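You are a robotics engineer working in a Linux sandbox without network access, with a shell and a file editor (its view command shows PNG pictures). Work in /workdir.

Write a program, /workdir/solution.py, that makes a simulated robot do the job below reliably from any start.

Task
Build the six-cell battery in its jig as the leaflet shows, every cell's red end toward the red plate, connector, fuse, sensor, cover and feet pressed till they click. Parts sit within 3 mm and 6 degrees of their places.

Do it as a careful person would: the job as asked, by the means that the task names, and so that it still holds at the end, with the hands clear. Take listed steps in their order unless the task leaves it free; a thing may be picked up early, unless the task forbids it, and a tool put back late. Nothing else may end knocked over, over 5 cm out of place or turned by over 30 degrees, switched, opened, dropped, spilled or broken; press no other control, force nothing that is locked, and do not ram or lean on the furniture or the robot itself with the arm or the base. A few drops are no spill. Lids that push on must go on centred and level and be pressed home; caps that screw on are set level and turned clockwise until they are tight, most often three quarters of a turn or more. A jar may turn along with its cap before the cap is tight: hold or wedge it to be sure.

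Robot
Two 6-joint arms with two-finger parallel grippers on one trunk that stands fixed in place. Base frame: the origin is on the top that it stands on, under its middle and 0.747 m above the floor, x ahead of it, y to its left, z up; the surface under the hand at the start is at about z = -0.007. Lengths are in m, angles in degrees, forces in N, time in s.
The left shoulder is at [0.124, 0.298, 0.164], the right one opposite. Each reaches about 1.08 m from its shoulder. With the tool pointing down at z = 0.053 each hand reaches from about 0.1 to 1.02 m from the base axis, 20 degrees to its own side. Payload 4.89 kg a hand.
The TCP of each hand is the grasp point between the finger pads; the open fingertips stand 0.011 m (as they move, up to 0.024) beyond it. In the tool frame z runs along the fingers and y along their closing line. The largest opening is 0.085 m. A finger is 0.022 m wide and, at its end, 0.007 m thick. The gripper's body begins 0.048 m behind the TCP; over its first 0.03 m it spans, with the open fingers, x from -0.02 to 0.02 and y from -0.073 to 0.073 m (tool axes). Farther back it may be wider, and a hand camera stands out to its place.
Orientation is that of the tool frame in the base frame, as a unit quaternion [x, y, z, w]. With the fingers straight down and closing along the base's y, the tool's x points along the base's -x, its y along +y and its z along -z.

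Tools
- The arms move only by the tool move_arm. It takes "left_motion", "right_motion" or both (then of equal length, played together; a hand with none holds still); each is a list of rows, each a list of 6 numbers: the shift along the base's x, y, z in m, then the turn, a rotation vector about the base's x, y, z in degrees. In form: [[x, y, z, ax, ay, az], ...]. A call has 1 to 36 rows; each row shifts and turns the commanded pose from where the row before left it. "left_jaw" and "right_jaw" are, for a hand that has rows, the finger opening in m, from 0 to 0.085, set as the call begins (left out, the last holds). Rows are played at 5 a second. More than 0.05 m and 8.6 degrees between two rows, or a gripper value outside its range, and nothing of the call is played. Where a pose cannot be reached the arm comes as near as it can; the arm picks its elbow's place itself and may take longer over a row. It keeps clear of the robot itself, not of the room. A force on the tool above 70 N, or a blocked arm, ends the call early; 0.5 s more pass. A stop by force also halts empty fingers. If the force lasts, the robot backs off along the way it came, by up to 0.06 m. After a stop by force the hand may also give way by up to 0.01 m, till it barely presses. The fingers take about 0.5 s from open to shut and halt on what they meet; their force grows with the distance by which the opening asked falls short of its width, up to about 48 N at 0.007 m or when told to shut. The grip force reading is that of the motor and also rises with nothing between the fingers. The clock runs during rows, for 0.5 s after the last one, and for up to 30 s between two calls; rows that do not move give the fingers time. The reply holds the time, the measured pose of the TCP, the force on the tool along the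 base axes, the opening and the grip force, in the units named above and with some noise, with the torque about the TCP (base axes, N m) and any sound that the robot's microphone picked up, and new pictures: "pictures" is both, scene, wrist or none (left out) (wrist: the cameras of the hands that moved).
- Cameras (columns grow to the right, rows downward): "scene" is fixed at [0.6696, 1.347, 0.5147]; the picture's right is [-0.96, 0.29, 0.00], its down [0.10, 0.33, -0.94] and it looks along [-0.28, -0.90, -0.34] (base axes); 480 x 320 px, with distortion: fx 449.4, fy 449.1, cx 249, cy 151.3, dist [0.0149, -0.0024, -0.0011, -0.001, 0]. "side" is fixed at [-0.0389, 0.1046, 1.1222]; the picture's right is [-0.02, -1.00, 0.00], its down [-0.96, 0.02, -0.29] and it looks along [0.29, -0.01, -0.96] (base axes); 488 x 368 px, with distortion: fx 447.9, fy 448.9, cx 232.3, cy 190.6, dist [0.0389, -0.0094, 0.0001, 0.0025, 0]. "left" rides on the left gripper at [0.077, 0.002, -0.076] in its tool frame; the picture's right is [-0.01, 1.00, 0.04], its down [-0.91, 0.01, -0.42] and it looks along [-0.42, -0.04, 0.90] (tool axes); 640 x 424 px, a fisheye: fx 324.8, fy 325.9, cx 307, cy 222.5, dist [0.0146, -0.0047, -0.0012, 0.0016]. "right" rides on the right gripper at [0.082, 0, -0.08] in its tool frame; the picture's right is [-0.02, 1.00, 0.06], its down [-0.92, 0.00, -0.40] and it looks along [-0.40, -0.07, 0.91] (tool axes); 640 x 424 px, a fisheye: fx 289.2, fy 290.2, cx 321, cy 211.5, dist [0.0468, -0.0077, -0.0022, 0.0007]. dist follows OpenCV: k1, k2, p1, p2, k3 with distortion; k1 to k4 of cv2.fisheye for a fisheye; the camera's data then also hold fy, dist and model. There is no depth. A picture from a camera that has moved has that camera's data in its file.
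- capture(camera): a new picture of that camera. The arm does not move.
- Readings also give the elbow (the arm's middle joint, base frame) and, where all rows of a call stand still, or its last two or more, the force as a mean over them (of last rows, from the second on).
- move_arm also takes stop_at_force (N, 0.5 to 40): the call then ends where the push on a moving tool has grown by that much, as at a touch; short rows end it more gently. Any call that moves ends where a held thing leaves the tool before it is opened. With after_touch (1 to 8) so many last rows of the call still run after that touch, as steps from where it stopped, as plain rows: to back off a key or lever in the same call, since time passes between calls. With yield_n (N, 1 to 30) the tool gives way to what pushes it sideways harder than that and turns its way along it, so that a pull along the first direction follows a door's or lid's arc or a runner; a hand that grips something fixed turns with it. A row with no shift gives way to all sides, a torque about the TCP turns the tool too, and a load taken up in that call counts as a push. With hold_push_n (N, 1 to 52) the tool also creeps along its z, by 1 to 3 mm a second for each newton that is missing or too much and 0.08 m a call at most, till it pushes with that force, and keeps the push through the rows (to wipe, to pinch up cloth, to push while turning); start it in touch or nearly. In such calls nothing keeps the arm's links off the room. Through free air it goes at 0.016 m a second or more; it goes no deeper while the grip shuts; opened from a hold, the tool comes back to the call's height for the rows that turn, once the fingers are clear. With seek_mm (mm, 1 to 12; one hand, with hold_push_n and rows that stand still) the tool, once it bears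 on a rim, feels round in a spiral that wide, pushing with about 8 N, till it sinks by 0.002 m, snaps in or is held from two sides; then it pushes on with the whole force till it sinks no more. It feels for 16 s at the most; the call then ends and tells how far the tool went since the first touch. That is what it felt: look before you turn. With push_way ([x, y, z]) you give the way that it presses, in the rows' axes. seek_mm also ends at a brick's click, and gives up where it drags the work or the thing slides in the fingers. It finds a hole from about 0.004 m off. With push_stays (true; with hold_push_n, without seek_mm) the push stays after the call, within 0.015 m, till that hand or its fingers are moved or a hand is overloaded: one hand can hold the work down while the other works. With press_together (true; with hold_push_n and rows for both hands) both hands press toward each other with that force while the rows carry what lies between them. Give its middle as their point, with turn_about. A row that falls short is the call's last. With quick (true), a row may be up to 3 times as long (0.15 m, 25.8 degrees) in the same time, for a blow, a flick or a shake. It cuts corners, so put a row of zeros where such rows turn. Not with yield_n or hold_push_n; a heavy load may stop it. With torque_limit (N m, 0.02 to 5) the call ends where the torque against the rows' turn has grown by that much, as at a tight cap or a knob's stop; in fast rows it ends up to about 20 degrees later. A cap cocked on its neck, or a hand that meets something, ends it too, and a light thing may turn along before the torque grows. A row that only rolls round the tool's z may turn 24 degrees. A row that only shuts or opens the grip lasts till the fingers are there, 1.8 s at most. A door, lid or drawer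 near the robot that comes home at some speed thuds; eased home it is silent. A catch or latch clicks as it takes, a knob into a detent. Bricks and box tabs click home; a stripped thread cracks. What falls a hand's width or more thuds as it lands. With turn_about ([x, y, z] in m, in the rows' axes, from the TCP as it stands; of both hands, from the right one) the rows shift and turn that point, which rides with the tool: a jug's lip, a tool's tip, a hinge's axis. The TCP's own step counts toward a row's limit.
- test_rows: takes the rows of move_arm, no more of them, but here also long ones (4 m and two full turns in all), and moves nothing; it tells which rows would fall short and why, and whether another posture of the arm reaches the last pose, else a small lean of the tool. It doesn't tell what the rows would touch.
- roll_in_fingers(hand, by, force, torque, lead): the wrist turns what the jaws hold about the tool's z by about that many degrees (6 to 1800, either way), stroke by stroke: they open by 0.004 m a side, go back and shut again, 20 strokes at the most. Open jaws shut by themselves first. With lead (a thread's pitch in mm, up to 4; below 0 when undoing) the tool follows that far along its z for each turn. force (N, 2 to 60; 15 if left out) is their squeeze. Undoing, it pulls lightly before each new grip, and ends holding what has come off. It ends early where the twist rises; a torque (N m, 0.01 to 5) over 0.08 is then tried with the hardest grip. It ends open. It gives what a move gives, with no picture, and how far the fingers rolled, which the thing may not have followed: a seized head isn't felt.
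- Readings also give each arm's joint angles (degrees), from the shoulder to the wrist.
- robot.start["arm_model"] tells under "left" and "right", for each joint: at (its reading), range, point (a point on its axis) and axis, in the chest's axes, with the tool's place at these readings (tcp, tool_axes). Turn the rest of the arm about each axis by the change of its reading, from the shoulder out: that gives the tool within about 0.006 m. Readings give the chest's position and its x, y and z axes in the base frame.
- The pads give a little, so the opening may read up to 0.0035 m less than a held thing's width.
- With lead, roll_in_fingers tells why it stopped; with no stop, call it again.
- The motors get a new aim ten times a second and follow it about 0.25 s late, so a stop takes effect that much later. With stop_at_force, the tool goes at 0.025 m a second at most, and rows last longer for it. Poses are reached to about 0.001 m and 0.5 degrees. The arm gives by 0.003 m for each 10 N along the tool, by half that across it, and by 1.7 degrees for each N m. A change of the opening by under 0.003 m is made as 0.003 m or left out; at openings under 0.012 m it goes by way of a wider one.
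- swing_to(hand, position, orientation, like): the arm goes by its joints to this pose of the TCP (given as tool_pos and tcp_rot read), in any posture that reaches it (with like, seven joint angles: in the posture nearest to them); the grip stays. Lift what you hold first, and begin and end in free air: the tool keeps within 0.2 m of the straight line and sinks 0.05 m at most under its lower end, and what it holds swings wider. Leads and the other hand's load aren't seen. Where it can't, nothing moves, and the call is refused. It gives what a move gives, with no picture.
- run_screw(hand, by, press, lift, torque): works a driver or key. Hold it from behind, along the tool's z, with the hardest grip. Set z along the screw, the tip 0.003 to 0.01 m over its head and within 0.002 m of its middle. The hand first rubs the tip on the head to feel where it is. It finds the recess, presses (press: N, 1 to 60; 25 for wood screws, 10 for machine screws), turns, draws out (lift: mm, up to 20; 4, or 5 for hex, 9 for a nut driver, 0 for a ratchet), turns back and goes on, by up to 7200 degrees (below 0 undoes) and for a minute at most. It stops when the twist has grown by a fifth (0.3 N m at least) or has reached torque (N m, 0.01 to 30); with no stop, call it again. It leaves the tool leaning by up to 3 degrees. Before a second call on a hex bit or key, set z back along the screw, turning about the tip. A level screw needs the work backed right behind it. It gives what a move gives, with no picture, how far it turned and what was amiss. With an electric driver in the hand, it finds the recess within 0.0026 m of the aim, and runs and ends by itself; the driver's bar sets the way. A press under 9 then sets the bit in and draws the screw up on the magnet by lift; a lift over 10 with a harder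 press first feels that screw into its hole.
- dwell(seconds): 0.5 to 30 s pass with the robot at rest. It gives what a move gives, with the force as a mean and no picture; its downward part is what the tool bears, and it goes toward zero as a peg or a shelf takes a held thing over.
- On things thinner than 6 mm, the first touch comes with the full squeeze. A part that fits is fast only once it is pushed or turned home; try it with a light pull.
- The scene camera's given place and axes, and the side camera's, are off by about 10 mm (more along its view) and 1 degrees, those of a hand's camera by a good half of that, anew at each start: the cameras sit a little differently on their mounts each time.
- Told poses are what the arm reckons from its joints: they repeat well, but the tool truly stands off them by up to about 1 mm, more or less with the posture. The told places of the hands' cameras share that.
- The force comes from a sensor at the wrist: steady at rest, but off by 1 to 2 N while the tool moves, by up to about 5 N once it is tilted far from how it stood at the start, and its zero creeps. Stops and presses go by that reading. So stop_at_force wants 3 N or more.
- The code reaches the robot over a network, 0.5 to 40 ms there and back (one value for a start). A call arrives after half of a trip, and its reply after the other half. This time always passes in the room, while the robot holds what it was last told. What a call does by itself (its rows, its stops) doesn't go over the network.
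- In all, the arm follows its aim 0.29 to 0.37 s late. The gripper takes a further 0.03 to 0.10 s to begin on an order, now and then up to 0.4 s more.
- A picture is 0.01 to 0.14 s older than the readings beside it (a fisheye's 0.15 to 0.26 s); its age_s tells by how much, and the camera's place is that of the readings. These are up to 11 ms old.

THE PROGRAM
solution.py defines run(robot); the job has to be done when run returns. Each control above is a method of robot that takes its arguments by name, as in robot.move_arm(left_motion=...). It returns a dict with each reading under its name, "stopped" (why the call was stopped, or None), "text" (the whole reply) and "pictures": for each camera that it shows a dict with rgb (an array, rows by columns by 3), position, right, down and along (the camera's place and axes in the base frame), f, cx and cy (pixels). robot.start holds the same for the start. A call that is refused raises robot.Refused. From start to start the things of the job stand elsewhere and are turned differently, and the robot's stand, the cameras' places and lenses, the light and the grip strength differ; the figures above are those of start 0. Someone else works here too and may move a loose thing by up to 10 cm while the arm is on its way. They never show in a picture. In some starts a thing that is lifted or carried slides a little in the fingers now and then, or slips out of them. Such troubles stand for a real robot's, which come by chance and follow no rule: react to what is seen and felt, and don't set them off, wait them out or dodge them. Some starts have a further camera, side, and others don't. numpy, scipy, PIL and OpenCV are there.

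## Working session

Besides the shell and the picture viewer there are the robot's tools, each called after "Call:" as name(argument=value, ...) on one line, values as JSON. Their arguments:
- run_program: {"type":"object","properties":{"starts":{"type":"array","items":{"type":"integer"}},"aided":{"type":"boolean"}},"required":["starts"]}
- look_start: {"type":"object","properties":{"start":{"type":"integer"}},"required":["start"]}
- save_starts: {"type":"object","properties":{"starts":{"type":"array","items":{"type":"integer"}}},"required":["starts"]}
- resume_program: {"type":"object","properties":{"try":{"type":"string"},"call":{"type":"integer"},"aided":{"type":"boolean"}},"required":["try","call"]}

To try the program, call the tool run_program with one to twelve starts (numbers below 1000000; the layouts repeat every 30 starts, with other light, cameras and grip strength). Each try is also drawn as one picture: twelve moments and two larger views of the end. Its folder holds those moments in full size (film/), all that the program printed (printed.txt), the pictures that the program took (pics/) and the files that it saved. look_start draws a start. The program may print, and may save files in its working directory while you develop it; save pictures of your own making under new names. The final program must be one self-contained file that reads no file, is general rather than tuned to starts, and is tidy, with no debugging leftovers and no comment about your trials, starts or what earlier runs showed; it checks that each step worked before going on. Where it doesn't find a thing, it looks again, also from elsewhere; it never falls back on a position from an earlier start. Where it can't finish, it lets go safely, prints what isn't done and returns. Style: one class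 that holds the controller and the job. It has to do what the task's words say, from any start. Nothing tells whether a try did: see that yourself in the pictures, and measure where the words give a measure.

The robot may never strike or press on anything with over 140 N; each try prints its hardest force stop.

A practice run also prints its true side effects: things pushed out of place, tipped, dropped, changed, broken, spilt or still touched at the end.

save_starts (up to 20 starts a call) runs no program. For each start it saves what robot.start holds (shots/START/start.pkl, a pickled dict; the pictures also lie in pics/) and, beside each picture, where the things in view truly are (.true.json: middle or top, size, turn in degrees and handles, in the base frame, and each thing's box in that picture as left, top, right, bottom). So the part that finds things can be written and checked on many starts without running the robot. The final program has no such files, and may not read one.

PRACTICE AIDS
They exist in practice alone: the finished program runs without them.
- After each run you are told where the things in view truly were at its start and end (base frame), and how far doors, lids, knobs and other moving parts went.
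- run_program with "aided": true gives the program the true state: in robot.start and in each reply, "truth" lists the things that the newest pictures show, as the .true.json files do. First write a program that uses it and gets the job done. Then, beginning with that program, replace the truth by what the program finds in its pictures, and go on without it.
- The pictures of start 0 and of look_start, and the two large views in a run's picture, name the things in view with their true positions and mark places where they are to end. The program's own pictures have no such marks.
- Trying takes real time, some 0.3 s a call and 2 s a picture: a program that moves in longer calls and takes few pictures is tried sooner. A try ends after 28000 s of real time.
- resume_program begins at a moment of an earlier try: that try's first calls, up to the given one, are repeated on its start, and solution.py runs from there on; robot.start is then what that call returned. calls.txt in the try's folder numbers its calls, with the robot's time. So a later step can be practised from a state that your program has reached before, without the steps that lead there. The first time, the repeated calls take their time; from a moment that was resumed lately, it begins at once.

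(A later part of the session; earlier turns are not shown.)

```bash
cd /workdir && cat src/c_parts.py; cat mk.sh; cat tail.py
```

```text
# ---------------------------------------------------------------- the kit, at its nominal size

JIG_HALF, TRAY_HALF = np.array([139.62, 54.59]), np.array([139.7, 129.7])
JIG_HEIGHT, TRAY_HEIGHT = 0.010, 0.006
JIG_LABEL = (-75.36, 75.36), (-51.54, -38.2)
BAYS, ROWS, CHANNEL = (-71.3, 0, 71.3), (-16.3, 5.3), 21.6
STEPS = (("shell",), ("minus plate", "link plate", "plus plate"), ("board", "connector", "fuse", "sensor"),
         ("cell",), ("cover",), ("foot",))
LOOK_ALIKES = ("minus plate", "link plate", "board", "connector", "foot")

# hue, its latitude, and the ranges of saturation and of brightness on a face that looks up
COLOURS = {"blue": (205, 14, 0.35, 1, 0.35, 3), "red": (0, 12, 0.4, 1, 0.35, 3), "orange": (26, 9, 0.35, 1, 0.5, 3),
           "yellow": (54, 12, 0.45, 1, 0.45, 3), "cream": (55, 22, 0.13, 0.34, 0.65, 3), "green": (128, 28, 0.14, 1, 0.2, 0.85),
           "white": (0, 180, 0, 0.15, 0.68, 3), "paper": (0, 180, 0, 0.15, 0.72, 3), "grey": (0, 180, 0, 0.11, 0.4, 0.9),
           "metal": (0, 180, 0, 0.25, 0.25, 1.15), "slate": (0, 180, 0, 0.15, 0.1, 0.62), "black": (0, 180, 0, 0.25, 0, 0.48)}
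SIDE_LIGHT = 0.55


def jig_model(scale=1.0):
    """The jig, from the middle of its top face; x runs to the plus end, y to the back."""
    solids = [("orange", block(*JIG_HALF, (-9, 0)))]
    for mirror in CORNERS[1::2]:
        solids += [("black", block((113.28, 119.26), (13.58, 35.54), (0, 3.8)) * mirror),
                   ("black", block((97.3, 113.28), (29.56, 35.54), (0, 3.8)) * mirror)]
    return build_model(solids, [outline(*JIG_LABEL, 0.1)], scale=scale, piece=7)


def tray_model(hand):
    """The tray on that hand's side with its empty nests, from the middle of its top face."""
    if hand == "left":
        nests = [block(6.5, 3.5, (0, 3)) + (x, y, 0) for x in (-90, -30, 30, 90) for y in (-67.5, -108)]
    else:
        nests = [block(2.9, 3, (0, 5)) + (41.8 * k + x, y, 0) for k in np.arange(-2.5, 3) for x in (-9, 9) for y in (41, 91)]
        nests += [block(6, 6, (0, 8)) + (x, -20, 0) for x in (40, 95)]
        nests += [block(3.3, 7.3, (0, 3)) + (x, -20, 0) for x in (-100.2, -20)]
        nests += [block(3.3, 7.3, (0, 3)) + (x, -85, 0) for x in (-99.2, -71, -23.1, -7, 38.9, 51.1)]
    return build_model([("white", block(*TRAY_HALF, (-6, 0)))] + [("grey", nest) for nest in nests], piece=7)


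def leaflet_model():
    """The leaflet on its stand, from the middle of its front edge on the table."""
    sheet = block(204, (0, 290), (-2, 0)) @ turn(EX, 60.7).T + (0, 0, 2)
    return build_model([("white", sheet), ("grey", block(204, (2, 186), (0, 3)))], piece=12)


def surroundings(jig):
    """Boxes, as (pose, half sizes), that hold the wall behind the bench and the conveyor on its right."""
    return [(jig @ pose((0, 0.94, 0)), np.array([2, 0.5, 2])), (jig @ pose((1.29, 0.2, 0)), np.array([0.5, 0.55, 2]))]


def shell_solids():
    walls = [block(112.4, 28.95, (0, 2)), block(110, (15.13, 17.18), (1, 10.9))]
    for side in (1, -1):
        post = np.vstack([block((102.9, 109.1), (17.5, 25.7), (1, 16.4)), block((104.7, 107.3), (19.3, 23.9), (16.4, 19))])
        walls += [block(112.4, (26.04, 28.95), (0, 10.9)) * [1, side, 1], post * [side, 1, 1],
                  block((109.45, 112.4), 28.95, (0, 10.9)) * [side, 1, 1]]
    walls += [block((bay - 32.9, bay + 32.9), (-6.62, -4.41), (1, 9.6)) for bay in BAYS]
    walls += [block(xs, (16, 27), (1, 10.1))
              for xs in ((-87.6, -84.3), (-3.15, 3.45), (32.6, 39.6), (56.45, 63.65), (76.4, 79.9))]
    return [("slate", wall) for wall in walls]


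def part_kinds(scale):
    """What is known of each kind of part, in a frame at its middle with z up as it is fitted.

    rests: attitudes in which it lies; twins: turns that leave it the same; flips: turns that leave
    its outline the same; sign: the printed patch, and bare ones beside it, that tell those apart;
    grips: (axes with y as the closing line, width, half length and span in z of the gripped face, liking);
    axis: what a round part rolls about; seats: (x, y, height of its bottom, heading) in the shell; crown: where it is pressed;
    catch: the height over its seat from which a part that clicks has to be pushed.
    """
    level, half_turn = np.eye(3), turn(EZ, 180)
    lying, on_end, lengthwise = turn(EX, 90), turn(EY, 90), turn(EZ, -90)
    kinds = {}

    def add(name, solids, grips, seats, rests=(level,), twins=(level,), flips=(level,), sign=None, axis=None, catch=0, crown=None, **drawing):
        rise = max(corners[:, 2].max() for _, corners in solids) / 2
        size = scale * MM
        kinds[name] = Record(
            name=name, colour=solids[0][0], model=build_model(solids, scale=scale, origin=rise * EZ, **drawing),
            rests=rests, twins=twins, flips=flips, sign=sign, axis=axis, catch=catch * size,
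            crown=(rise * EZ if crown is None else crown - rise * EZ) * size,
            grasps=grasp_set([(axes, width * size, length * size, np.array(span) * size, liking)
                              for axes, width, length, span, liking in grips]),
            seats=[pose(np.array([x, y, z + rise - 9.5]) * size, turn(EZ, way)) for x, y, z, way in seats])

    def printed(normal, across, tint, *patches):
        return Record(normal=normal, across=across, tint=tint, patches=[patch * scale * MM for patch in patches])

    def band(low, high):
        return lattice((-3.5, 3.5), 3.95, (low, high), 0.6)

    arm = np.array([(1.2, -1.2, 2.3), (3.8, -1.2, 2.3), (3.8, 1.2, 2.3), (1.2, 1.2, 2.3)])
    add("shell", shell_solids(), [(level, 58, 60, (-9.5, 1.5), 0)], [(0, 0, 0, 0)], flips=(level, half_turn), crown=(0, CHANNEL, 10.9), piece=6,
        marks=[arm @ turn(EZ, way) + (bay + 20, y, 0) for way in (0, 90, 180, 270) for bay in BAYS for y in (-15.63, 6.36)])
    for name, colour, places in (("minus", "black", (-106.9,)), ("link", "white", (-35.65, 35.65)), ("plus", "red", (106.9,))):
        add(name + " plate", [(colour, block(20.05, 2.5, (0, 17), 2)), ("metal", block(17.2, 2.55, (4.5, 14.8)))],
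            [(level, 5, 20, (-6.5, 8.5), 0), (lengthwise, 40.1, 2.5, (-6.5, 8.5), -0.3), (lying, 17, 19, (-1.9, 1.9), -0.5)],
            [(x, -5.5, 2.5, 90) for x in places],
            rests=(level, lying), twins=(level, half_turn), flips=(level, turn(EY, 180)), piece=3)
    faces = lying, half_turn @ lying
    chips = block((8, 18), (8.4, 15.1), (0, 2.18)), block((-32.06, -26.15), (9.2, 14), (0, 2.18))
    pads = [outline((x - 1.37, x + 1.37), (13.83, 17.8), 0.86) for x in (-14.83, -9.83, -4.83, 23.29, 28.29, 33.29)]
    add("board", [("metal", block(40.15, 3.95, (0, 5.42), 1.6)), ("metal", block(38.96, 0.81, (17.9, 18)))]
        + [("black", chip @ face.T) for chip in chips for face in faces] + [("green", block(38.96, 0.81, (5.41, 17.95)))],
        [(level, 3, 39, (-4, 9), 0), (lengthwise, 80.2, 3.95, (-8, -5), -0.6)], [(-43.7, CHANNEL, 2.5, 0)],
        rests=(level, turn(EX, 100)), twins=(level, half_turn), marks=pads, faces=faces)
    pins = np.vstack([lattice(x, (-1.8, 1.8), 10.5, 0.6) for x in range(-9, 10, 3)])
    for name, colour, half, height, x, flips, sign in (
            ("connector", "cream", 14.05, 21, 18, (0, 180), printed(EZ, EX, (0, 0, -12), pins, pins + 1.5 * EX)),
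            ("fuse", "orange", 8, 17.5, 48, (0, 90, 180, 270), printed(EY, EZ, (-3, 0, 3), band(3.8, 5.8), band(-1, 1) * [0.4, 1, 1])),
            ("sensor", "yellow", 6, 17.5, 70, (0, 180), printed(EY, EZ, (-6, -6, 0), band(4.4, 5.6), band(1.9, 2.4), band(7.6, 7.8)))):
        span = 1.6 - height / 2, height / 2
        add(name, [(colour, block(half, 3.95, (0, height), 1.6))],
            [(level, 7.9, half, span, 0), (lengthwise, 2 * half, 3.95, span, -0.3), (lying, height, half - 1, (-3.1, 3.1), -0.4)],
            [(x, CHANNEL, 2.5, 0)],
            rests=(level, lying, on_end), twins=(level, half_turn), flips=[turn(EY, flip) for flip in flips],
            sign=sign, catch=6.7, piece=2.5)
    add("cell", [("blue", drum([(-32, 9.13), (18.3, 9.13)], 0) + 9.13 * EZ), ("red", drum([(18.3, 9.13), (32, 9.13)], 0) + 9.13 * EZ)],
        [(lengthwise, 65, 6, (-2.1, 7.9), 0), (level, 18.2, 32, (-3.1, -0.9), -0.3)], [(x, y, 2.7, 0) for y in ROWS[::-1] for x in BAYS],
        twins=[turn(EX, roll) for roll in range(-45, 46, 15)], axis=EX, piece=4.5)
    hole = np.roll(drum([(12.3, 3.2), (12.3, 3.2)], sides=8), 1, axis=0)[:9]
    add("cover", [("slate", block(112.35, 28.9, (0, 12.25)))], [(level, 58, 60, (-6.1, 6.1), 0)], [(0, 0, 11.2, 0)],
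        flips=(level, half_turn), catch=4.8, piece=6, prints=[("paper", outline((-60.18, 60.18), (-24.22, 12.07), 12.3))],
        marks=[outline((3, 33), (17.3, 25.9), 12.3)] + [hole + (x, CHANNEL, 0) for x in (-93, 93)])
    add("foot", [("grey", drum([(7.3, 7), (15.3, 6.9)], sides=16)), ("slate", drum([(0, 2.2), (2, 3), (7.3, 3)], sides=12))],
        [(turn(EZ, way), 13.6, 4, (-0.35, 7.35), 0) for way in range(0, 180, 45)] + [(lying, 15.3, 2.5, (-2.5, 2.5), -0.8)],
        [(x, CHANNEL, 16.4, 0) for x in (-93, 93)],
        rests=(level, turn(EY, 90), turn(EY, 57)), twins=[turn(EZ, way) for way in range(0, 360, 45)], axis=EZ, catch=4.8, piece=3)
    return kinds
#!/bin/bash
# mk.sh [try call [probe.py]] : dev solution (src + tail); mk.sh final : plain
cd /workdir
if [ "$1" = final ]; then cat src/*.py > solution.py; else
R=None; [ -n "$1" ] && [ "$1" != - ] && R="('$1', $2)"
(cat src/*.py; echo "RESUME = $R"; cat tail.py $3) > solution.py; fi
python -m py_compile solution.py && wc -l solution.py


# ---- development tail
import pickle, time, traceback, sys, glob
np.set_printoptions(precision=1, suppress=True, linewidth=200)
_LOG = open('log.txt', 'w'); _T0 = time.time(); _S = Record(n=0, t=0.0, views=0, truth={}, B=None)
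import re
def L(*a): print('%d %.0fs' % (_S.n, _S.t), re.sub(r'\.(?=[ \]])', '', re.sub(r'\s+', ' ', ' '.join(map(str, a)))).replace('[ ', '[').replace(' ]', ']'), file=_LOG, flush=True)
_print = print
def print(*a, **k):
    if 'file' in k: return _print(*a, **k)
    L('!!', *a); _print(*a)
class Spy:
    def __init__(s, r): s.r = r; s.start = r.start; s.Refused = r.Refused
    def __getattr__(s, name):
        def call(*a, **k):
            r = getattr(s.r, name)(*a, **k); _S.n += 1; _S.t = r.get('time', _S.t)
            if r.get('truth') and r.get('pictures'): _S.truth = r['truth']
            if name == 'test_rows':
                if 'fall short' in r['text']: L('  test', r['text'][:260])
            else:
                h = 'left' if 'left_motion' in k else 'right'
                why = str(r['stopped'] or '').replace('the force on the tool changed by as much as was asked', 'TOUCH').split('; the commanded')[0].split('hand): ')[-1]
                extra = {x: r[x] for x in r if not x.startswith(('left', 'right', 'chest', 'stop')) and x not in ('text', 'time', 'pictures', 'truth', 'head pan, tilt') and r[x]}
                if extra or why not in ('', 'TOUCH') or 'hold_push_n' in k or (h + '_jaw' in k and not np.any(k[h + '_motion'])) or np.linalg.norm(r[h + '_contact_force']) > 8:
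                    L('    ', h[0], ' '.join('%s %g' % (x[-6:], round(v, 4)) for x, v in k.items() if isinstance(v, (int, float))), np.array(r[h + '_tool_pos']) * 1000, 'F', np.array(r[h + '_contact_force']).round(), 'open %.1f/%.0f' % (r[h + '_opening'] * 1000, r[h + '_grasp_force']), why, extra or '')
            return r
        return call
def _true(name, frame):
    c = [t for t in _S.truth if name in t['name']]
    if not c: return ''
    t = min(c, key=lambda t: np.linalg.norm(frame[:3, 3] - t['centre']))
    return 'est-true %s yaw %.0f tilt %s' % ((frame[:3, 3] - t['centre']) * 1000, wrapped(heading(frame[:3, 0]) - t['yaw']), t['tilt'])
def _d(a, b): return np.r_[(b - a)[:3, 3] * 1000, turn_between(a, b)]
def _wrap(name):
    def deco(f):
        old = getattr(BatteryBuilder, name); setattr(BatteryBuilder, name, lambda B, *a, **k: f(B, lambda: old(B, *a, **k), *a)); return f
    return deco
def _state(B):
    d = {k: v for k, v in vars(B).items() if k not in ('robot', 'reply') + _BIG}
    d['parts'] = [altered(p, kind=p.kind.name, views=[]) for p in B.parts]
    if B.load: d['load'] = altered(B.load, part=[p is B.load.part for p in B.parts].index(True))
    return d
_BIG = ('ground', 'paint', 'fussy', 'surface', 'rays', 'kinds', 'jig_shape', 'footing', 'rim', 'bare')
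@_wrap('picture')
def _(B, f, *a):
    v = f(); _S.views += 1; fr = sys._getframe(); names = []
    while fr: names.append(fr.f_code.co_name); fr = fr.f_back
    tag = [n for n in names if hasattr(BatteryBuilder, n) and n not in ('picture', 'look')][0]
    w = altered(v, png=cv2.imencode('.png', v.image.astype(np.uint8))[1], tag=tag, n=_S.n, truth=_S.truth, state=_state(B)); del w.image, w.lit, w.clear
    with open('views.bin', 'ab') as o: pickle.dump(w, o)
    return v
@_wrap('get_bearings')
def _(B, f):
    f(); import zlib; open('big.bin', 'wb').write(zlib.compress(pickle.dumps({k: getattr(B, k) for k in _BIG[:5]}), 1))
    L('scale %.4f level %.1f' % (B.scale, B.level * 1000), 'jig', B.jig[:3, 3] * 1000, '%.1f' % heading(B.jig[:3, 0]), 'offset', B.offset['left'] * 1000)
@_wrap('take_stock')
def _(B, f, *a):
    n = len(B.parts); f(); L('stock', '; '.join('%s %s %.2f' % (p.kind.name[:5], (p.frame[:2, 3] * 1000).astype(int), p.trust) for p in B.parts[n:]), 'MISSING', [k for k in B.kinds if B.missing(k)])
@_wrap('advance')
def _(B, f, part, *a):
    pickle.dump(_state(B), open('state_%d.pkl' % _S.n, 'wb')); L('==', part.kind.name, part.frame[:3, 3] * 1000, 'wall %.0f' % (time.time() - _T0)); return f()
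@_wrap('examine')
def _(B, f, part, *a):
    f(); L('  examined up', part.frame[2, :3], _true(part.kind.name, part.frame))
@_wrap('confirm')
def _(B, f, part, *a):
    o = part.frame; f(); L('  confirmed', _d(o, part.frame), _true(part.kind.name, part.frame))
@_wrap('pick')
def _(B, f, p):
    L('  plan', p.hand, 'seat', p.seat, 'w %.0f/%.0f' % (p.width * 1000, p.opening * 1000), 'tilt %.0f>%.0f' % tuple(np.degrees(np.arccos(-min(1, max(-1, (x @ p.grasp)[2, 2])))) for x in (p.part.frame, p.goal)), 'tip', placed(p.grasp, tip_reach(p.width) * EZ) * 1000, p.goal[:3, 3] * 1000); return f()
@_wrap('sight_load')
def _(B, f, v, *a):
    o = B.load.held; r = f(); L('  load', _d(o, B.load.held), 'sup', r and round(r, 2), _true(B.load.part.kind.name, v.tool @ B.load.held)); return r
@_wrap('sight_jig')
def _(B, f, *a):
    r = f(); s = B.fitted('shell'); L('  jig', _d(B.jig, r @ B.jig), 'shell', _d(B.jig, s[0].frame)[[0, 1, 5]] if s else ''); return r
@_wrap('lower')
def _(B, f, goal, *a):
    r = f(); L('  lower', r if r is None else '%.1f' % (r * 1000), 'err', _d(goal, B.tool(B.hand))[:3]); return r
def run(robot):
    B = _S.B = BatteryBuilder(Spy(robot))
    if RESUME:
        import zlib, shutil
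        d = glob.glob('/workdir/runs/%s*' % RESUME[0])[0]; _S.n = RESUME[1]; shutil.copy(d + '/big.bin', '.')
        vars(B).update(pickle.load(open(d + '/state_%d.pkl' % RESUME[1], 'rb'))); vars(B).update(pickle.loads(zlib.decompress(open(d + '/big.bin', 'rb').read())))
        B.kinds, B.jig_shape = part_kinds(B.scale), jig_model(B.scale)
        for p in B.parts: p.kind = B.kinds[p.kind]
        B.bare = B.ground; B.map_battery()
        B.get_bearings = lambda: None
    try: (globals().get('probe') or BatteryBuilder.build)(B)
    except Exception as e: L('EXC', repr(e), [(f.name, f.lineno) for f in traceback.extract_tb(e.__traceback__) if f.name not in ('_', '<lambda>')]); _print('EXC', repr(e))
    T = robot.capture(camera='scene').get('truth') or []; T = T + [t for t in _S.truth if all(np.linalg.norm(np.subtract(t['centre'], u['centre'])) > .003 for u in T)]
    sh = [t for t in T if 'shell' in t['name']]
    if sh and hasattr(B, 'kinds'):
        F = pose(sh[0]['centre'], turn(EZ, sh[0]['yaw'])); out = ['shell %s' % _d(shifted(B.jig, B.kinds['shell'].model.half[2] * EZ), F)[[0, 1, 2, 5]]]
        for n, k in list(B.kinds.items())[1:]:
            for t in [t for t in T if n in t['name']]:
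                p = placed(inverse(F), t['centre']); d = min((p - s[:3, 3] for s in k.seats), key=np.linalg.norm)
                out.append('%s %s y%.0f t%s' % (n[:5], d * 1000, wrapped(t['yaw'] - sh[0]['yaw']), t['tilt']))
        L('FINAL', '; '.join(out))
    L('done wall %.0f cpu %.0f' % (time.time() - _T0, time.process_time()))
```

```bash
cd /workdir && cat src/e_robot.py
```

```text
# ---------------------------------------------------------------- the controller and the job

SURVEY = ((-84, 0.3), (-62, 0.36), (-36, 0.36), (-10, 0.36), (16, 0.36), (42, 0.36), (68, 0.36))
COMBED = np.array([(x, y, 0) for x in (-0.38, -0.25, -0.07, 0.07, 0.25, 0.38) for y in ((-0.03, 0.1) if abs(x) > 0.1 else (0, 0))])
SLIDING = (3, 3, 0.01, 0.01, 0.01, 4)
TRAVEL_HEIGHT, STEEPEST = 0.042, -0.44
TOUCH_FORCE, ENTRY_FORCE, LIGHT_PUSH, HARDEST_PUSH = 4.5, 8, 12, 58
PECKS = np.array([(0, 0), (1.4, 0), (-1.4, 0), (0, 1.2), (0, -1.2), (2.8, 0), (-2.8, 0), (1.5, 1.3), (-1.5, -1.3), (1.5, -1.3), (-1.5, 1.3)])
SQUEEZE, RELEASE = 0.008, 0.004


class BatteryBuilder:
    """Drives both arms and builds the battery; a step that fails raises RuntimeError and is tried anew."""

    def __init__(self, robot):
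        self.robot, self.reply = robot, robot.start
        self.chance = np.random.default_rng(0)
        self.mount = {hand: pose() for hand in SIDE}
        self.offset = {hand: np.zeros(3) for hand in SIDE}
        self.aim = {hand: self.tool(hand) for hand in SIDE}
        self.balance, self.rays, self.lens = {}, {}, {}
        self.level, self.scale, self.jig_checked = 0.0, 1.0, False
        self.parts, self.failed, self.dismissed = [], [], []
        self.boxes = [(pose((0.5, -1.12, 0)), np.array([2, 0.5, 2]))]
        self.readings, self.refused = {hand: 1 for hand in SIDE}, {hand: [] for hand in SIDE}
        self.hand, self.load, self.clicked, self.idle = "right", None, False, np.zeros(3)

    # ------------------------------------------------------------ moving

    def tool(self, hand):
        return pose(self.reply[hand + "_tool_pos"] + self.offset[hand], Rotation.from_quat(self.reply[hand + "_tcp_rot"]).as_matrix())

    def opening(self, hand):
        return self.reply[hand + "_opening"]

    def force(self):
        return np.array(self.reply[self.hand + "_contact_force"])

    def holds(self, plan):
        """Whether the fingers stand as far apart as the part that they are to hold is wide."""
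        return max(plan.width - 0.004, 0.4 * plan.width) < self.opening(plan.hand) < plan.width + 0.003

    def passable(self, hand, targets):
        """Asks the robot whether a hand can go through poses, and notes where it can't."""
        poses = rows_through(self.aim[hand], targets)[1]
        poses = poses[np.linspace(0, len(poses) - 1, min(len(poses), 37)).round().astype(int)]
        rows = [(step_between(first, second) * ROW_UNITS).tolist() for first, second in zip(poses, poses[1:])]
        text = self.robot.test_rows(**{hand + "_motion": rows})["text"] if rows else ""
        short = re.search(hand + r" hand would fall short\D*(\d+)", text)
        if short:
            self.refused[hand].append((poses[int(short[1])], self.aim[OTHER[hand]], "other arm" in text))
        return not short

    def move(self, hand, targets=(), jaw=None, rest=0, pictures="none", **options):
        """Moves a hand straight through poses; tells whether a touch that was asked for, or a click, ended the move."""
        if not self.passable(hand, targets):
            raise RuntimeError(f"the {hand} arm can't go that way")
        rows, poses = rows_through(self.aim[hand], targets)
        rows += [[0.0] * 6] * rest
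        if jaw is not None:
            options[hand + "_jaw"] = float(np.clip(jaw, 0, WIDEST))
        for first in range(-36 * ((len(rows) + 35) // 36), 0, 36):
            motion = {hand + "_motion": rows[first:first + 36 or None]}
            self.reply = self.robot.move_arm(**motion, **options, pictures=pictures if first == -36 else "none")
            click = any(sound in str(self.reply.get("heard")) for sound in ("click", "snap"))
            self.clicked |= click
            if self.reply["stopped"] or "out of reach" in self.reply["text"]:
                self.aim[hand], self.readings[hand] = self.tool(hand), 0
                if (click or "stop_at_force" in options) and self.reply["stopped"] and (not self.load or self.holds(self.load)):
                    return True
                raise RuntimeError(f"the {hand} arm stopped short: {self.reply['stopped']}")
        self.aim[hand] = poses[-1]
        return False

    def room(self, hand, tools, other, opening=WIDEST, load=None, low=False):
        """For each tool pose, the room left to the robot, the bench and what stands on it; low poses may near the bench."""
        links, bulk = arm_state(hand, tools, opening)[1][:, 3:], LINK_BULK[3:]
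        gaps = [robot_clearance(hand, tools, other, opening) - 0.004]
        if self.refused[hand]:
            own, others, crowded = map(np.array, zip(*self.refused[hand]))
            apart = np.maximum(posture_gap(hand, tools, own), 0.5 * crowded * posture_gap(OTHER[hand], other, others))
            gaps.append((apart.min(1) - 3) * MM)
        if load:
            half = load.part.kind.model.half
            cargo = placed(np.reshape(tools, (-1, 4, 4)) @ load.held, CORNERS * half).reshape(-1, 2, 4, 3).swapaxes(1, 2)
            links, bulk = np.hstack([links, cargo]), np.r_[bulk, [0] * 4]
            bodies = np.hstack([POST, arm_state(hand, self.aim[hand])[1][:, :1], arm_state(OTHER[hand], other)[1]])
            gaps.append(link_gaps(cargo, bulk[-4:], bodies, np.r_[POST_BULK, LINK_BULK[0], LINK_BULK]).min((1, 2)))
        points = np.linspace(links[:, :, 0], links[:, :, 1], 4)
        gaps += [(box_gap(points, *box) - bulk).min((0, 2)) for box in self.boxes]
        heights = points[..., 2] - bulk - self.level
        gaps.append(heights[..., :4].min((0, 2)) - 0.03 if low else heights.min((0, 2)) - TRAVEL_HEIGHT)
        return np.min(gaps, 0)

    def best_room(self, hand, tools, **details):
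        """The room at each tool pose once the other arm has made way."""
        room = np.full(len(tools), -1.0)
        for park in self.parks(OTHER[hand]):
            tight = room < 0.01
            if tight.any():
                room[tight] = np.maximum(room[tight], self.room(hand, tools[tight], park, **details))
        return room

    def parks(self, hand):
        """The raised poses in which an arm can wait."""
        parks = tool_poses(hand, PARK_JOINTS)
        return parks[self.room(hand, parks, tool_poses(OTHER[hand], PARK_JOINTS)[1]) > 0.01]

    def route(self, hand, goal, other, **details):
        """A free path for one arm while the other stands at a pose, or None."""
        start = self.aim[hand]
        least = min(0, self.room(hand, start, other, **details)[0] - MM)
        apart = min(ARMS_APART, *arm_gap(hand, [start, goal], other)) - 0.004
        top = max(start[2, 3], goal[2, 3])

        def free(tools):
            return self.room(hand, tools, other, **details).min() >= least and arm_gap(hand, tools, other).min() > apart

        for attempt in range(110):
            if attempt < 5:
                stops = [shifted(end, (top - end[2, 3] + 0.008 * (attempt - 1) ** 2) * EZ) for end in (start, goal) if attempt]
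            else:
                ends = arm_state(hand, [start, goal])[0]
                lure = ends[::-1] if attempt % 3 == 0 else np.array([0, 5, 112, 117, 90, 0]) + ends * [1, 0, 0, 0, 0, 1]
                lure = lure + self.chance.normal(0, min(attempt / 2, 20), (2, 6))
                stops = tool_poses(hand, ends + self.chance.uniform(0, 1, (2, 6)) * (lure - ends))
                stops[:, 2, 3] = np.minimum(stops[:, 2, 3], top + (0.0006 if details.get("load") else 0.004) * attempt)
            stops = [start, *stops, goal]
            if free(stops):
                path = np.concatenate([arc(hand, a, b) for a, b in zip(stops, stops[1:]) if b is goal or not np.allclose(a, b)])
                if free(path):
                    return path
        return None

    def clear_way(self, hand, goal, opening):
        """A path to a pose, once the other arm has been parked out of its way; or None."""
        other, busy = OTHER[hand], self.load and self.load.hand != hand
        details = {"opening": opening, "load": None if busy else self.load}
        parks = [] if busy else list(self.parks(other))
        parks.insert(0 if hand == self.hand else len(parks), self.aim[other])
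        parks.sort(key=lambda park: -min(ARMS_APART, *arm_gap(hand, [goal, shifted(goal, -0.05 * EZ)], park)))
        for park, _ in itertools.product(parks, range(2)):
            stays = posture_gap(other, park, self.aim[other]) < 0.5
            if self.room(hand, goal, park, **details)[0] < 0:
                continue
            away = [] if stays else self.route(other, park, self.aim[hand])
            path = None if away is None else self.route(hand, goal, park, **details)
            if path is not None and self.passable(other, away):
                self.move(other, away)
                if self.passable(hand, path):
                    return path
        return None

    def go(self, hand, goal, jaw=None, **options):
        """Takes a hand through free air to a pose; if it is in the other arm's way, it first draws back."""
        opening = self.opening(hand) if jaw is None else jaw
        path = self.clear_way(hand, goal, opening)
        if path is None and not self.load and self.best_room(hand, goal[None], opening=opening)[0] > 0:
            back = self.clear_way(hand, self.parks(hand)[0], opening)
            if back is not None:
                self.move(hand, back)
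                path = self.clear_way(hand, goal, opening)
        if path is None:
            raise RuntimeError(f"there is no free way for the {hand} arm")
        self.hand = hand
        self.move(hand, path, jaw, **options)

    def lower(self, goal, before=0.004, beyond=0.0, force=TOUCH_FORCE):
        """Feels down to a pose, slowly at the end; returns how far above it the hand touched, or None."""
        hand, self.idle = self.hand, self.force()
        heights = np.r_[np.arange(min(before, (self.aim[hand] - goal)[2, 3]), -beyond, -1.2 * MM), -beyond]
        if not self.move(hand, shifted(goal, heights[:, None] * EZ), stop_at_force=force, rest=2):
            return None
        touch = (self.tool(hand) - goal)[2, 3]
        self.aim[hand], self.readings[hand] = shifted(goal, touch * EZ), 1
        return touch

    def bear_down(self, goal, limit, floor):
        """From a touch, pushes straight down over a pose till a click, a force or a height above it; returns the height reached."""
        hand = self.hand
        for count in range(30):
            miss, force = step_between(self.tool(hand), goal), self.force() - self.idle
            if self.clicked or force[2] > limit or -miss[2] * MM < floor:
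                break
            rocking = (-1) ** count * (force[2] > 45) * goal[:3, 1]
            step = np.r_[np.clip(0.6 * miss[:2] + 0.1 * force[:2], -0.8, 0.8), -2.4 if force[2] < 20 else -1.6, 0.6 * miss[3:] + rocking]
            self.move(hand, nudged(self.aim[hand], np.outer((1 / 3, 2 / 3, 1), step)))
        self.move(hand, [self.tool(hand)])
        return -miss[2] * MM

    def rise(self, height, **options):
        self.move(self.hand, [shifted(self.aim[self.hand], height * EZ)], **options)

    def hovering(self, tools, hanging=0.0):
        """The poses raised, and drawn back if they lean, till fingers and what hangs that far below them can travel."""
        lowest = tools[..., 2, 3] + 0.024 * tools[..., 2, 2] - 0.011 * np.abs(tools[..., 2, 0]) - 0.045 * np.abs(tools[..., 2, 1])
        rise = np.maximum(self.level + TRAVEL_HEIGHT + 0.01 + hanging - lowest, 0.025)
        return shifted(tools, rise[..., None] * EZ - tools[..., :3, 2] * (0.04, 0.04, 0))

    # ------------------------------------------------------------ looking

    def picture(self, goal=None, hand=None, jaw=None):
        """A view from a hand, at a pose that it first goes to or where it stands."""
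        hand = hand or self.hand
        if goal is None:
            self.move(hand, rest=2, pictures="wrist")
        else:
            self.go(hand, goal, jaw, rest=2, pictures="wrist")
        self.readings[hand] = min(self.readings[hand] + 1, 6)
        self.aim[hand] = nudged(self.aim[hand], step_between(self.aim[hand], self.tool(hand)) / self.readings[hand])
        shot = self.reply["pictures"][hand]
        axes = Rotation.from_matrix(np.stack([shot["right"], shot["down"], shot["along"]], 1)).as_matrix()
        told = pose(shot["position"] + self.offset[hand], axes)
        view = Record(hand=hand, told=told, image=np.float32(shot["rgb"]), focal=np.array([shot["f"], shot["fy"]]),
                      centre=np.array([shot["cx"], shot["cy"]]), distortion=shot["dist"], opening=self.opening(hand),
                      tool=told @ inverse(self.lens[hand]) if hand in self.lens else self.tool(hand), other=self.tool(OTHER[hand]))
        return frame_view(view, self.mount[hand])

    def look(self, spot, side=None, slant=28, distance=0.17, hands=tuple(SIDE)):
        """A view of a spot, from about that slant and distance and, where it can be, from that side."""
        options = []
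        for hand, farther in itertools.product(hands, (0, 0.04, 0.1)):
            axes = np.array([turn(EZ, way) @ turn(EY, lean) @ turn(EX, roll) @ DOWN
                             for way in range(0, 360, 20) for lean in (-20, -8, 0, 12, 24) for roll in (-18, 0, 18)])
            tools = pose(spot - axes @ placed(self.lens[hand], (distance + farther) * unit(np.array([0, -0.12, 1]))), axes)
            eyes = (tools @ self.lens[hand])[:, :3, 3]
            rays, (joints, links) = unit(eyes - spot), arm_state(hand, tools)
            screens = np.hstack([links[:, :3], np.broadcast_to(POST, links[:, :3].shape)])
            gap = (segment_gap(eyes[:, None], spot + 0.02 * rays[:, None], screens[:, :, 0], screens[:, :, 1]) - np.r_[LINK_BULK[:3], POST_BULK]).min(1)
            cost = (np.abs(joints - arm_state(hand, self.aim[hand])[0]).max(1) / 150 + 1.2 * (hand != self.hand) + 25 * farther
                    + np.abs(np.degrees(np.arccos(rays[:, 2])) - slant) / 12 + np.abs(tools[:, 2, 1]) + 200 * np.maximum(0.02 - gap, 0))
            if side is not None:
                cost += np.abs(wrapped(heading(rays) - side)) / 25
            free = self.best_room(hand, tools) > 0.006
            options += zip(cost[free], itertools.repeat(hand), tools[free])
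        for _, hand, goal in sorted(options, key=lambda option: option[0])[:40:8]:
            with contextlib.suppress(RuntimeError):
                return self.picture(goal, hand, WIDEST)
        raise RuntimeError("no hand can look there")

    def sweep(self, hand, stops, shift):
        """Views from an arm that swings round its base."""
        views = []
        for pan, reach in stops:
            way = SIDE[hand] * (pan + shift)
            for nearer in (0, 0.04, 0.08):
                place = BASE[hand] * [1, 1, 0] + turn(EZ, way) @ EX * (reach - nearer) + 0.26 * EZ
                with contextlib.suppress(RuntimeError):
                    views.append(self.picture(pose(place, turn(EZ, way + SIDE[hand] * 90) @ turn(EY, 15) @ DOWN), hand, WIDEST))
                    break
        return views

    def survey(self, shift, stops=SURVEY):
        """Views of the whole bench, from a sweep of each arm."""
        first = min(SIDE, key=lambda hand: SIDE[hand] * self.aim[hand][1, 3])
        return self.sweep(first, stops, shift) + self.sweep(OTHER[first], stops, shift)
```

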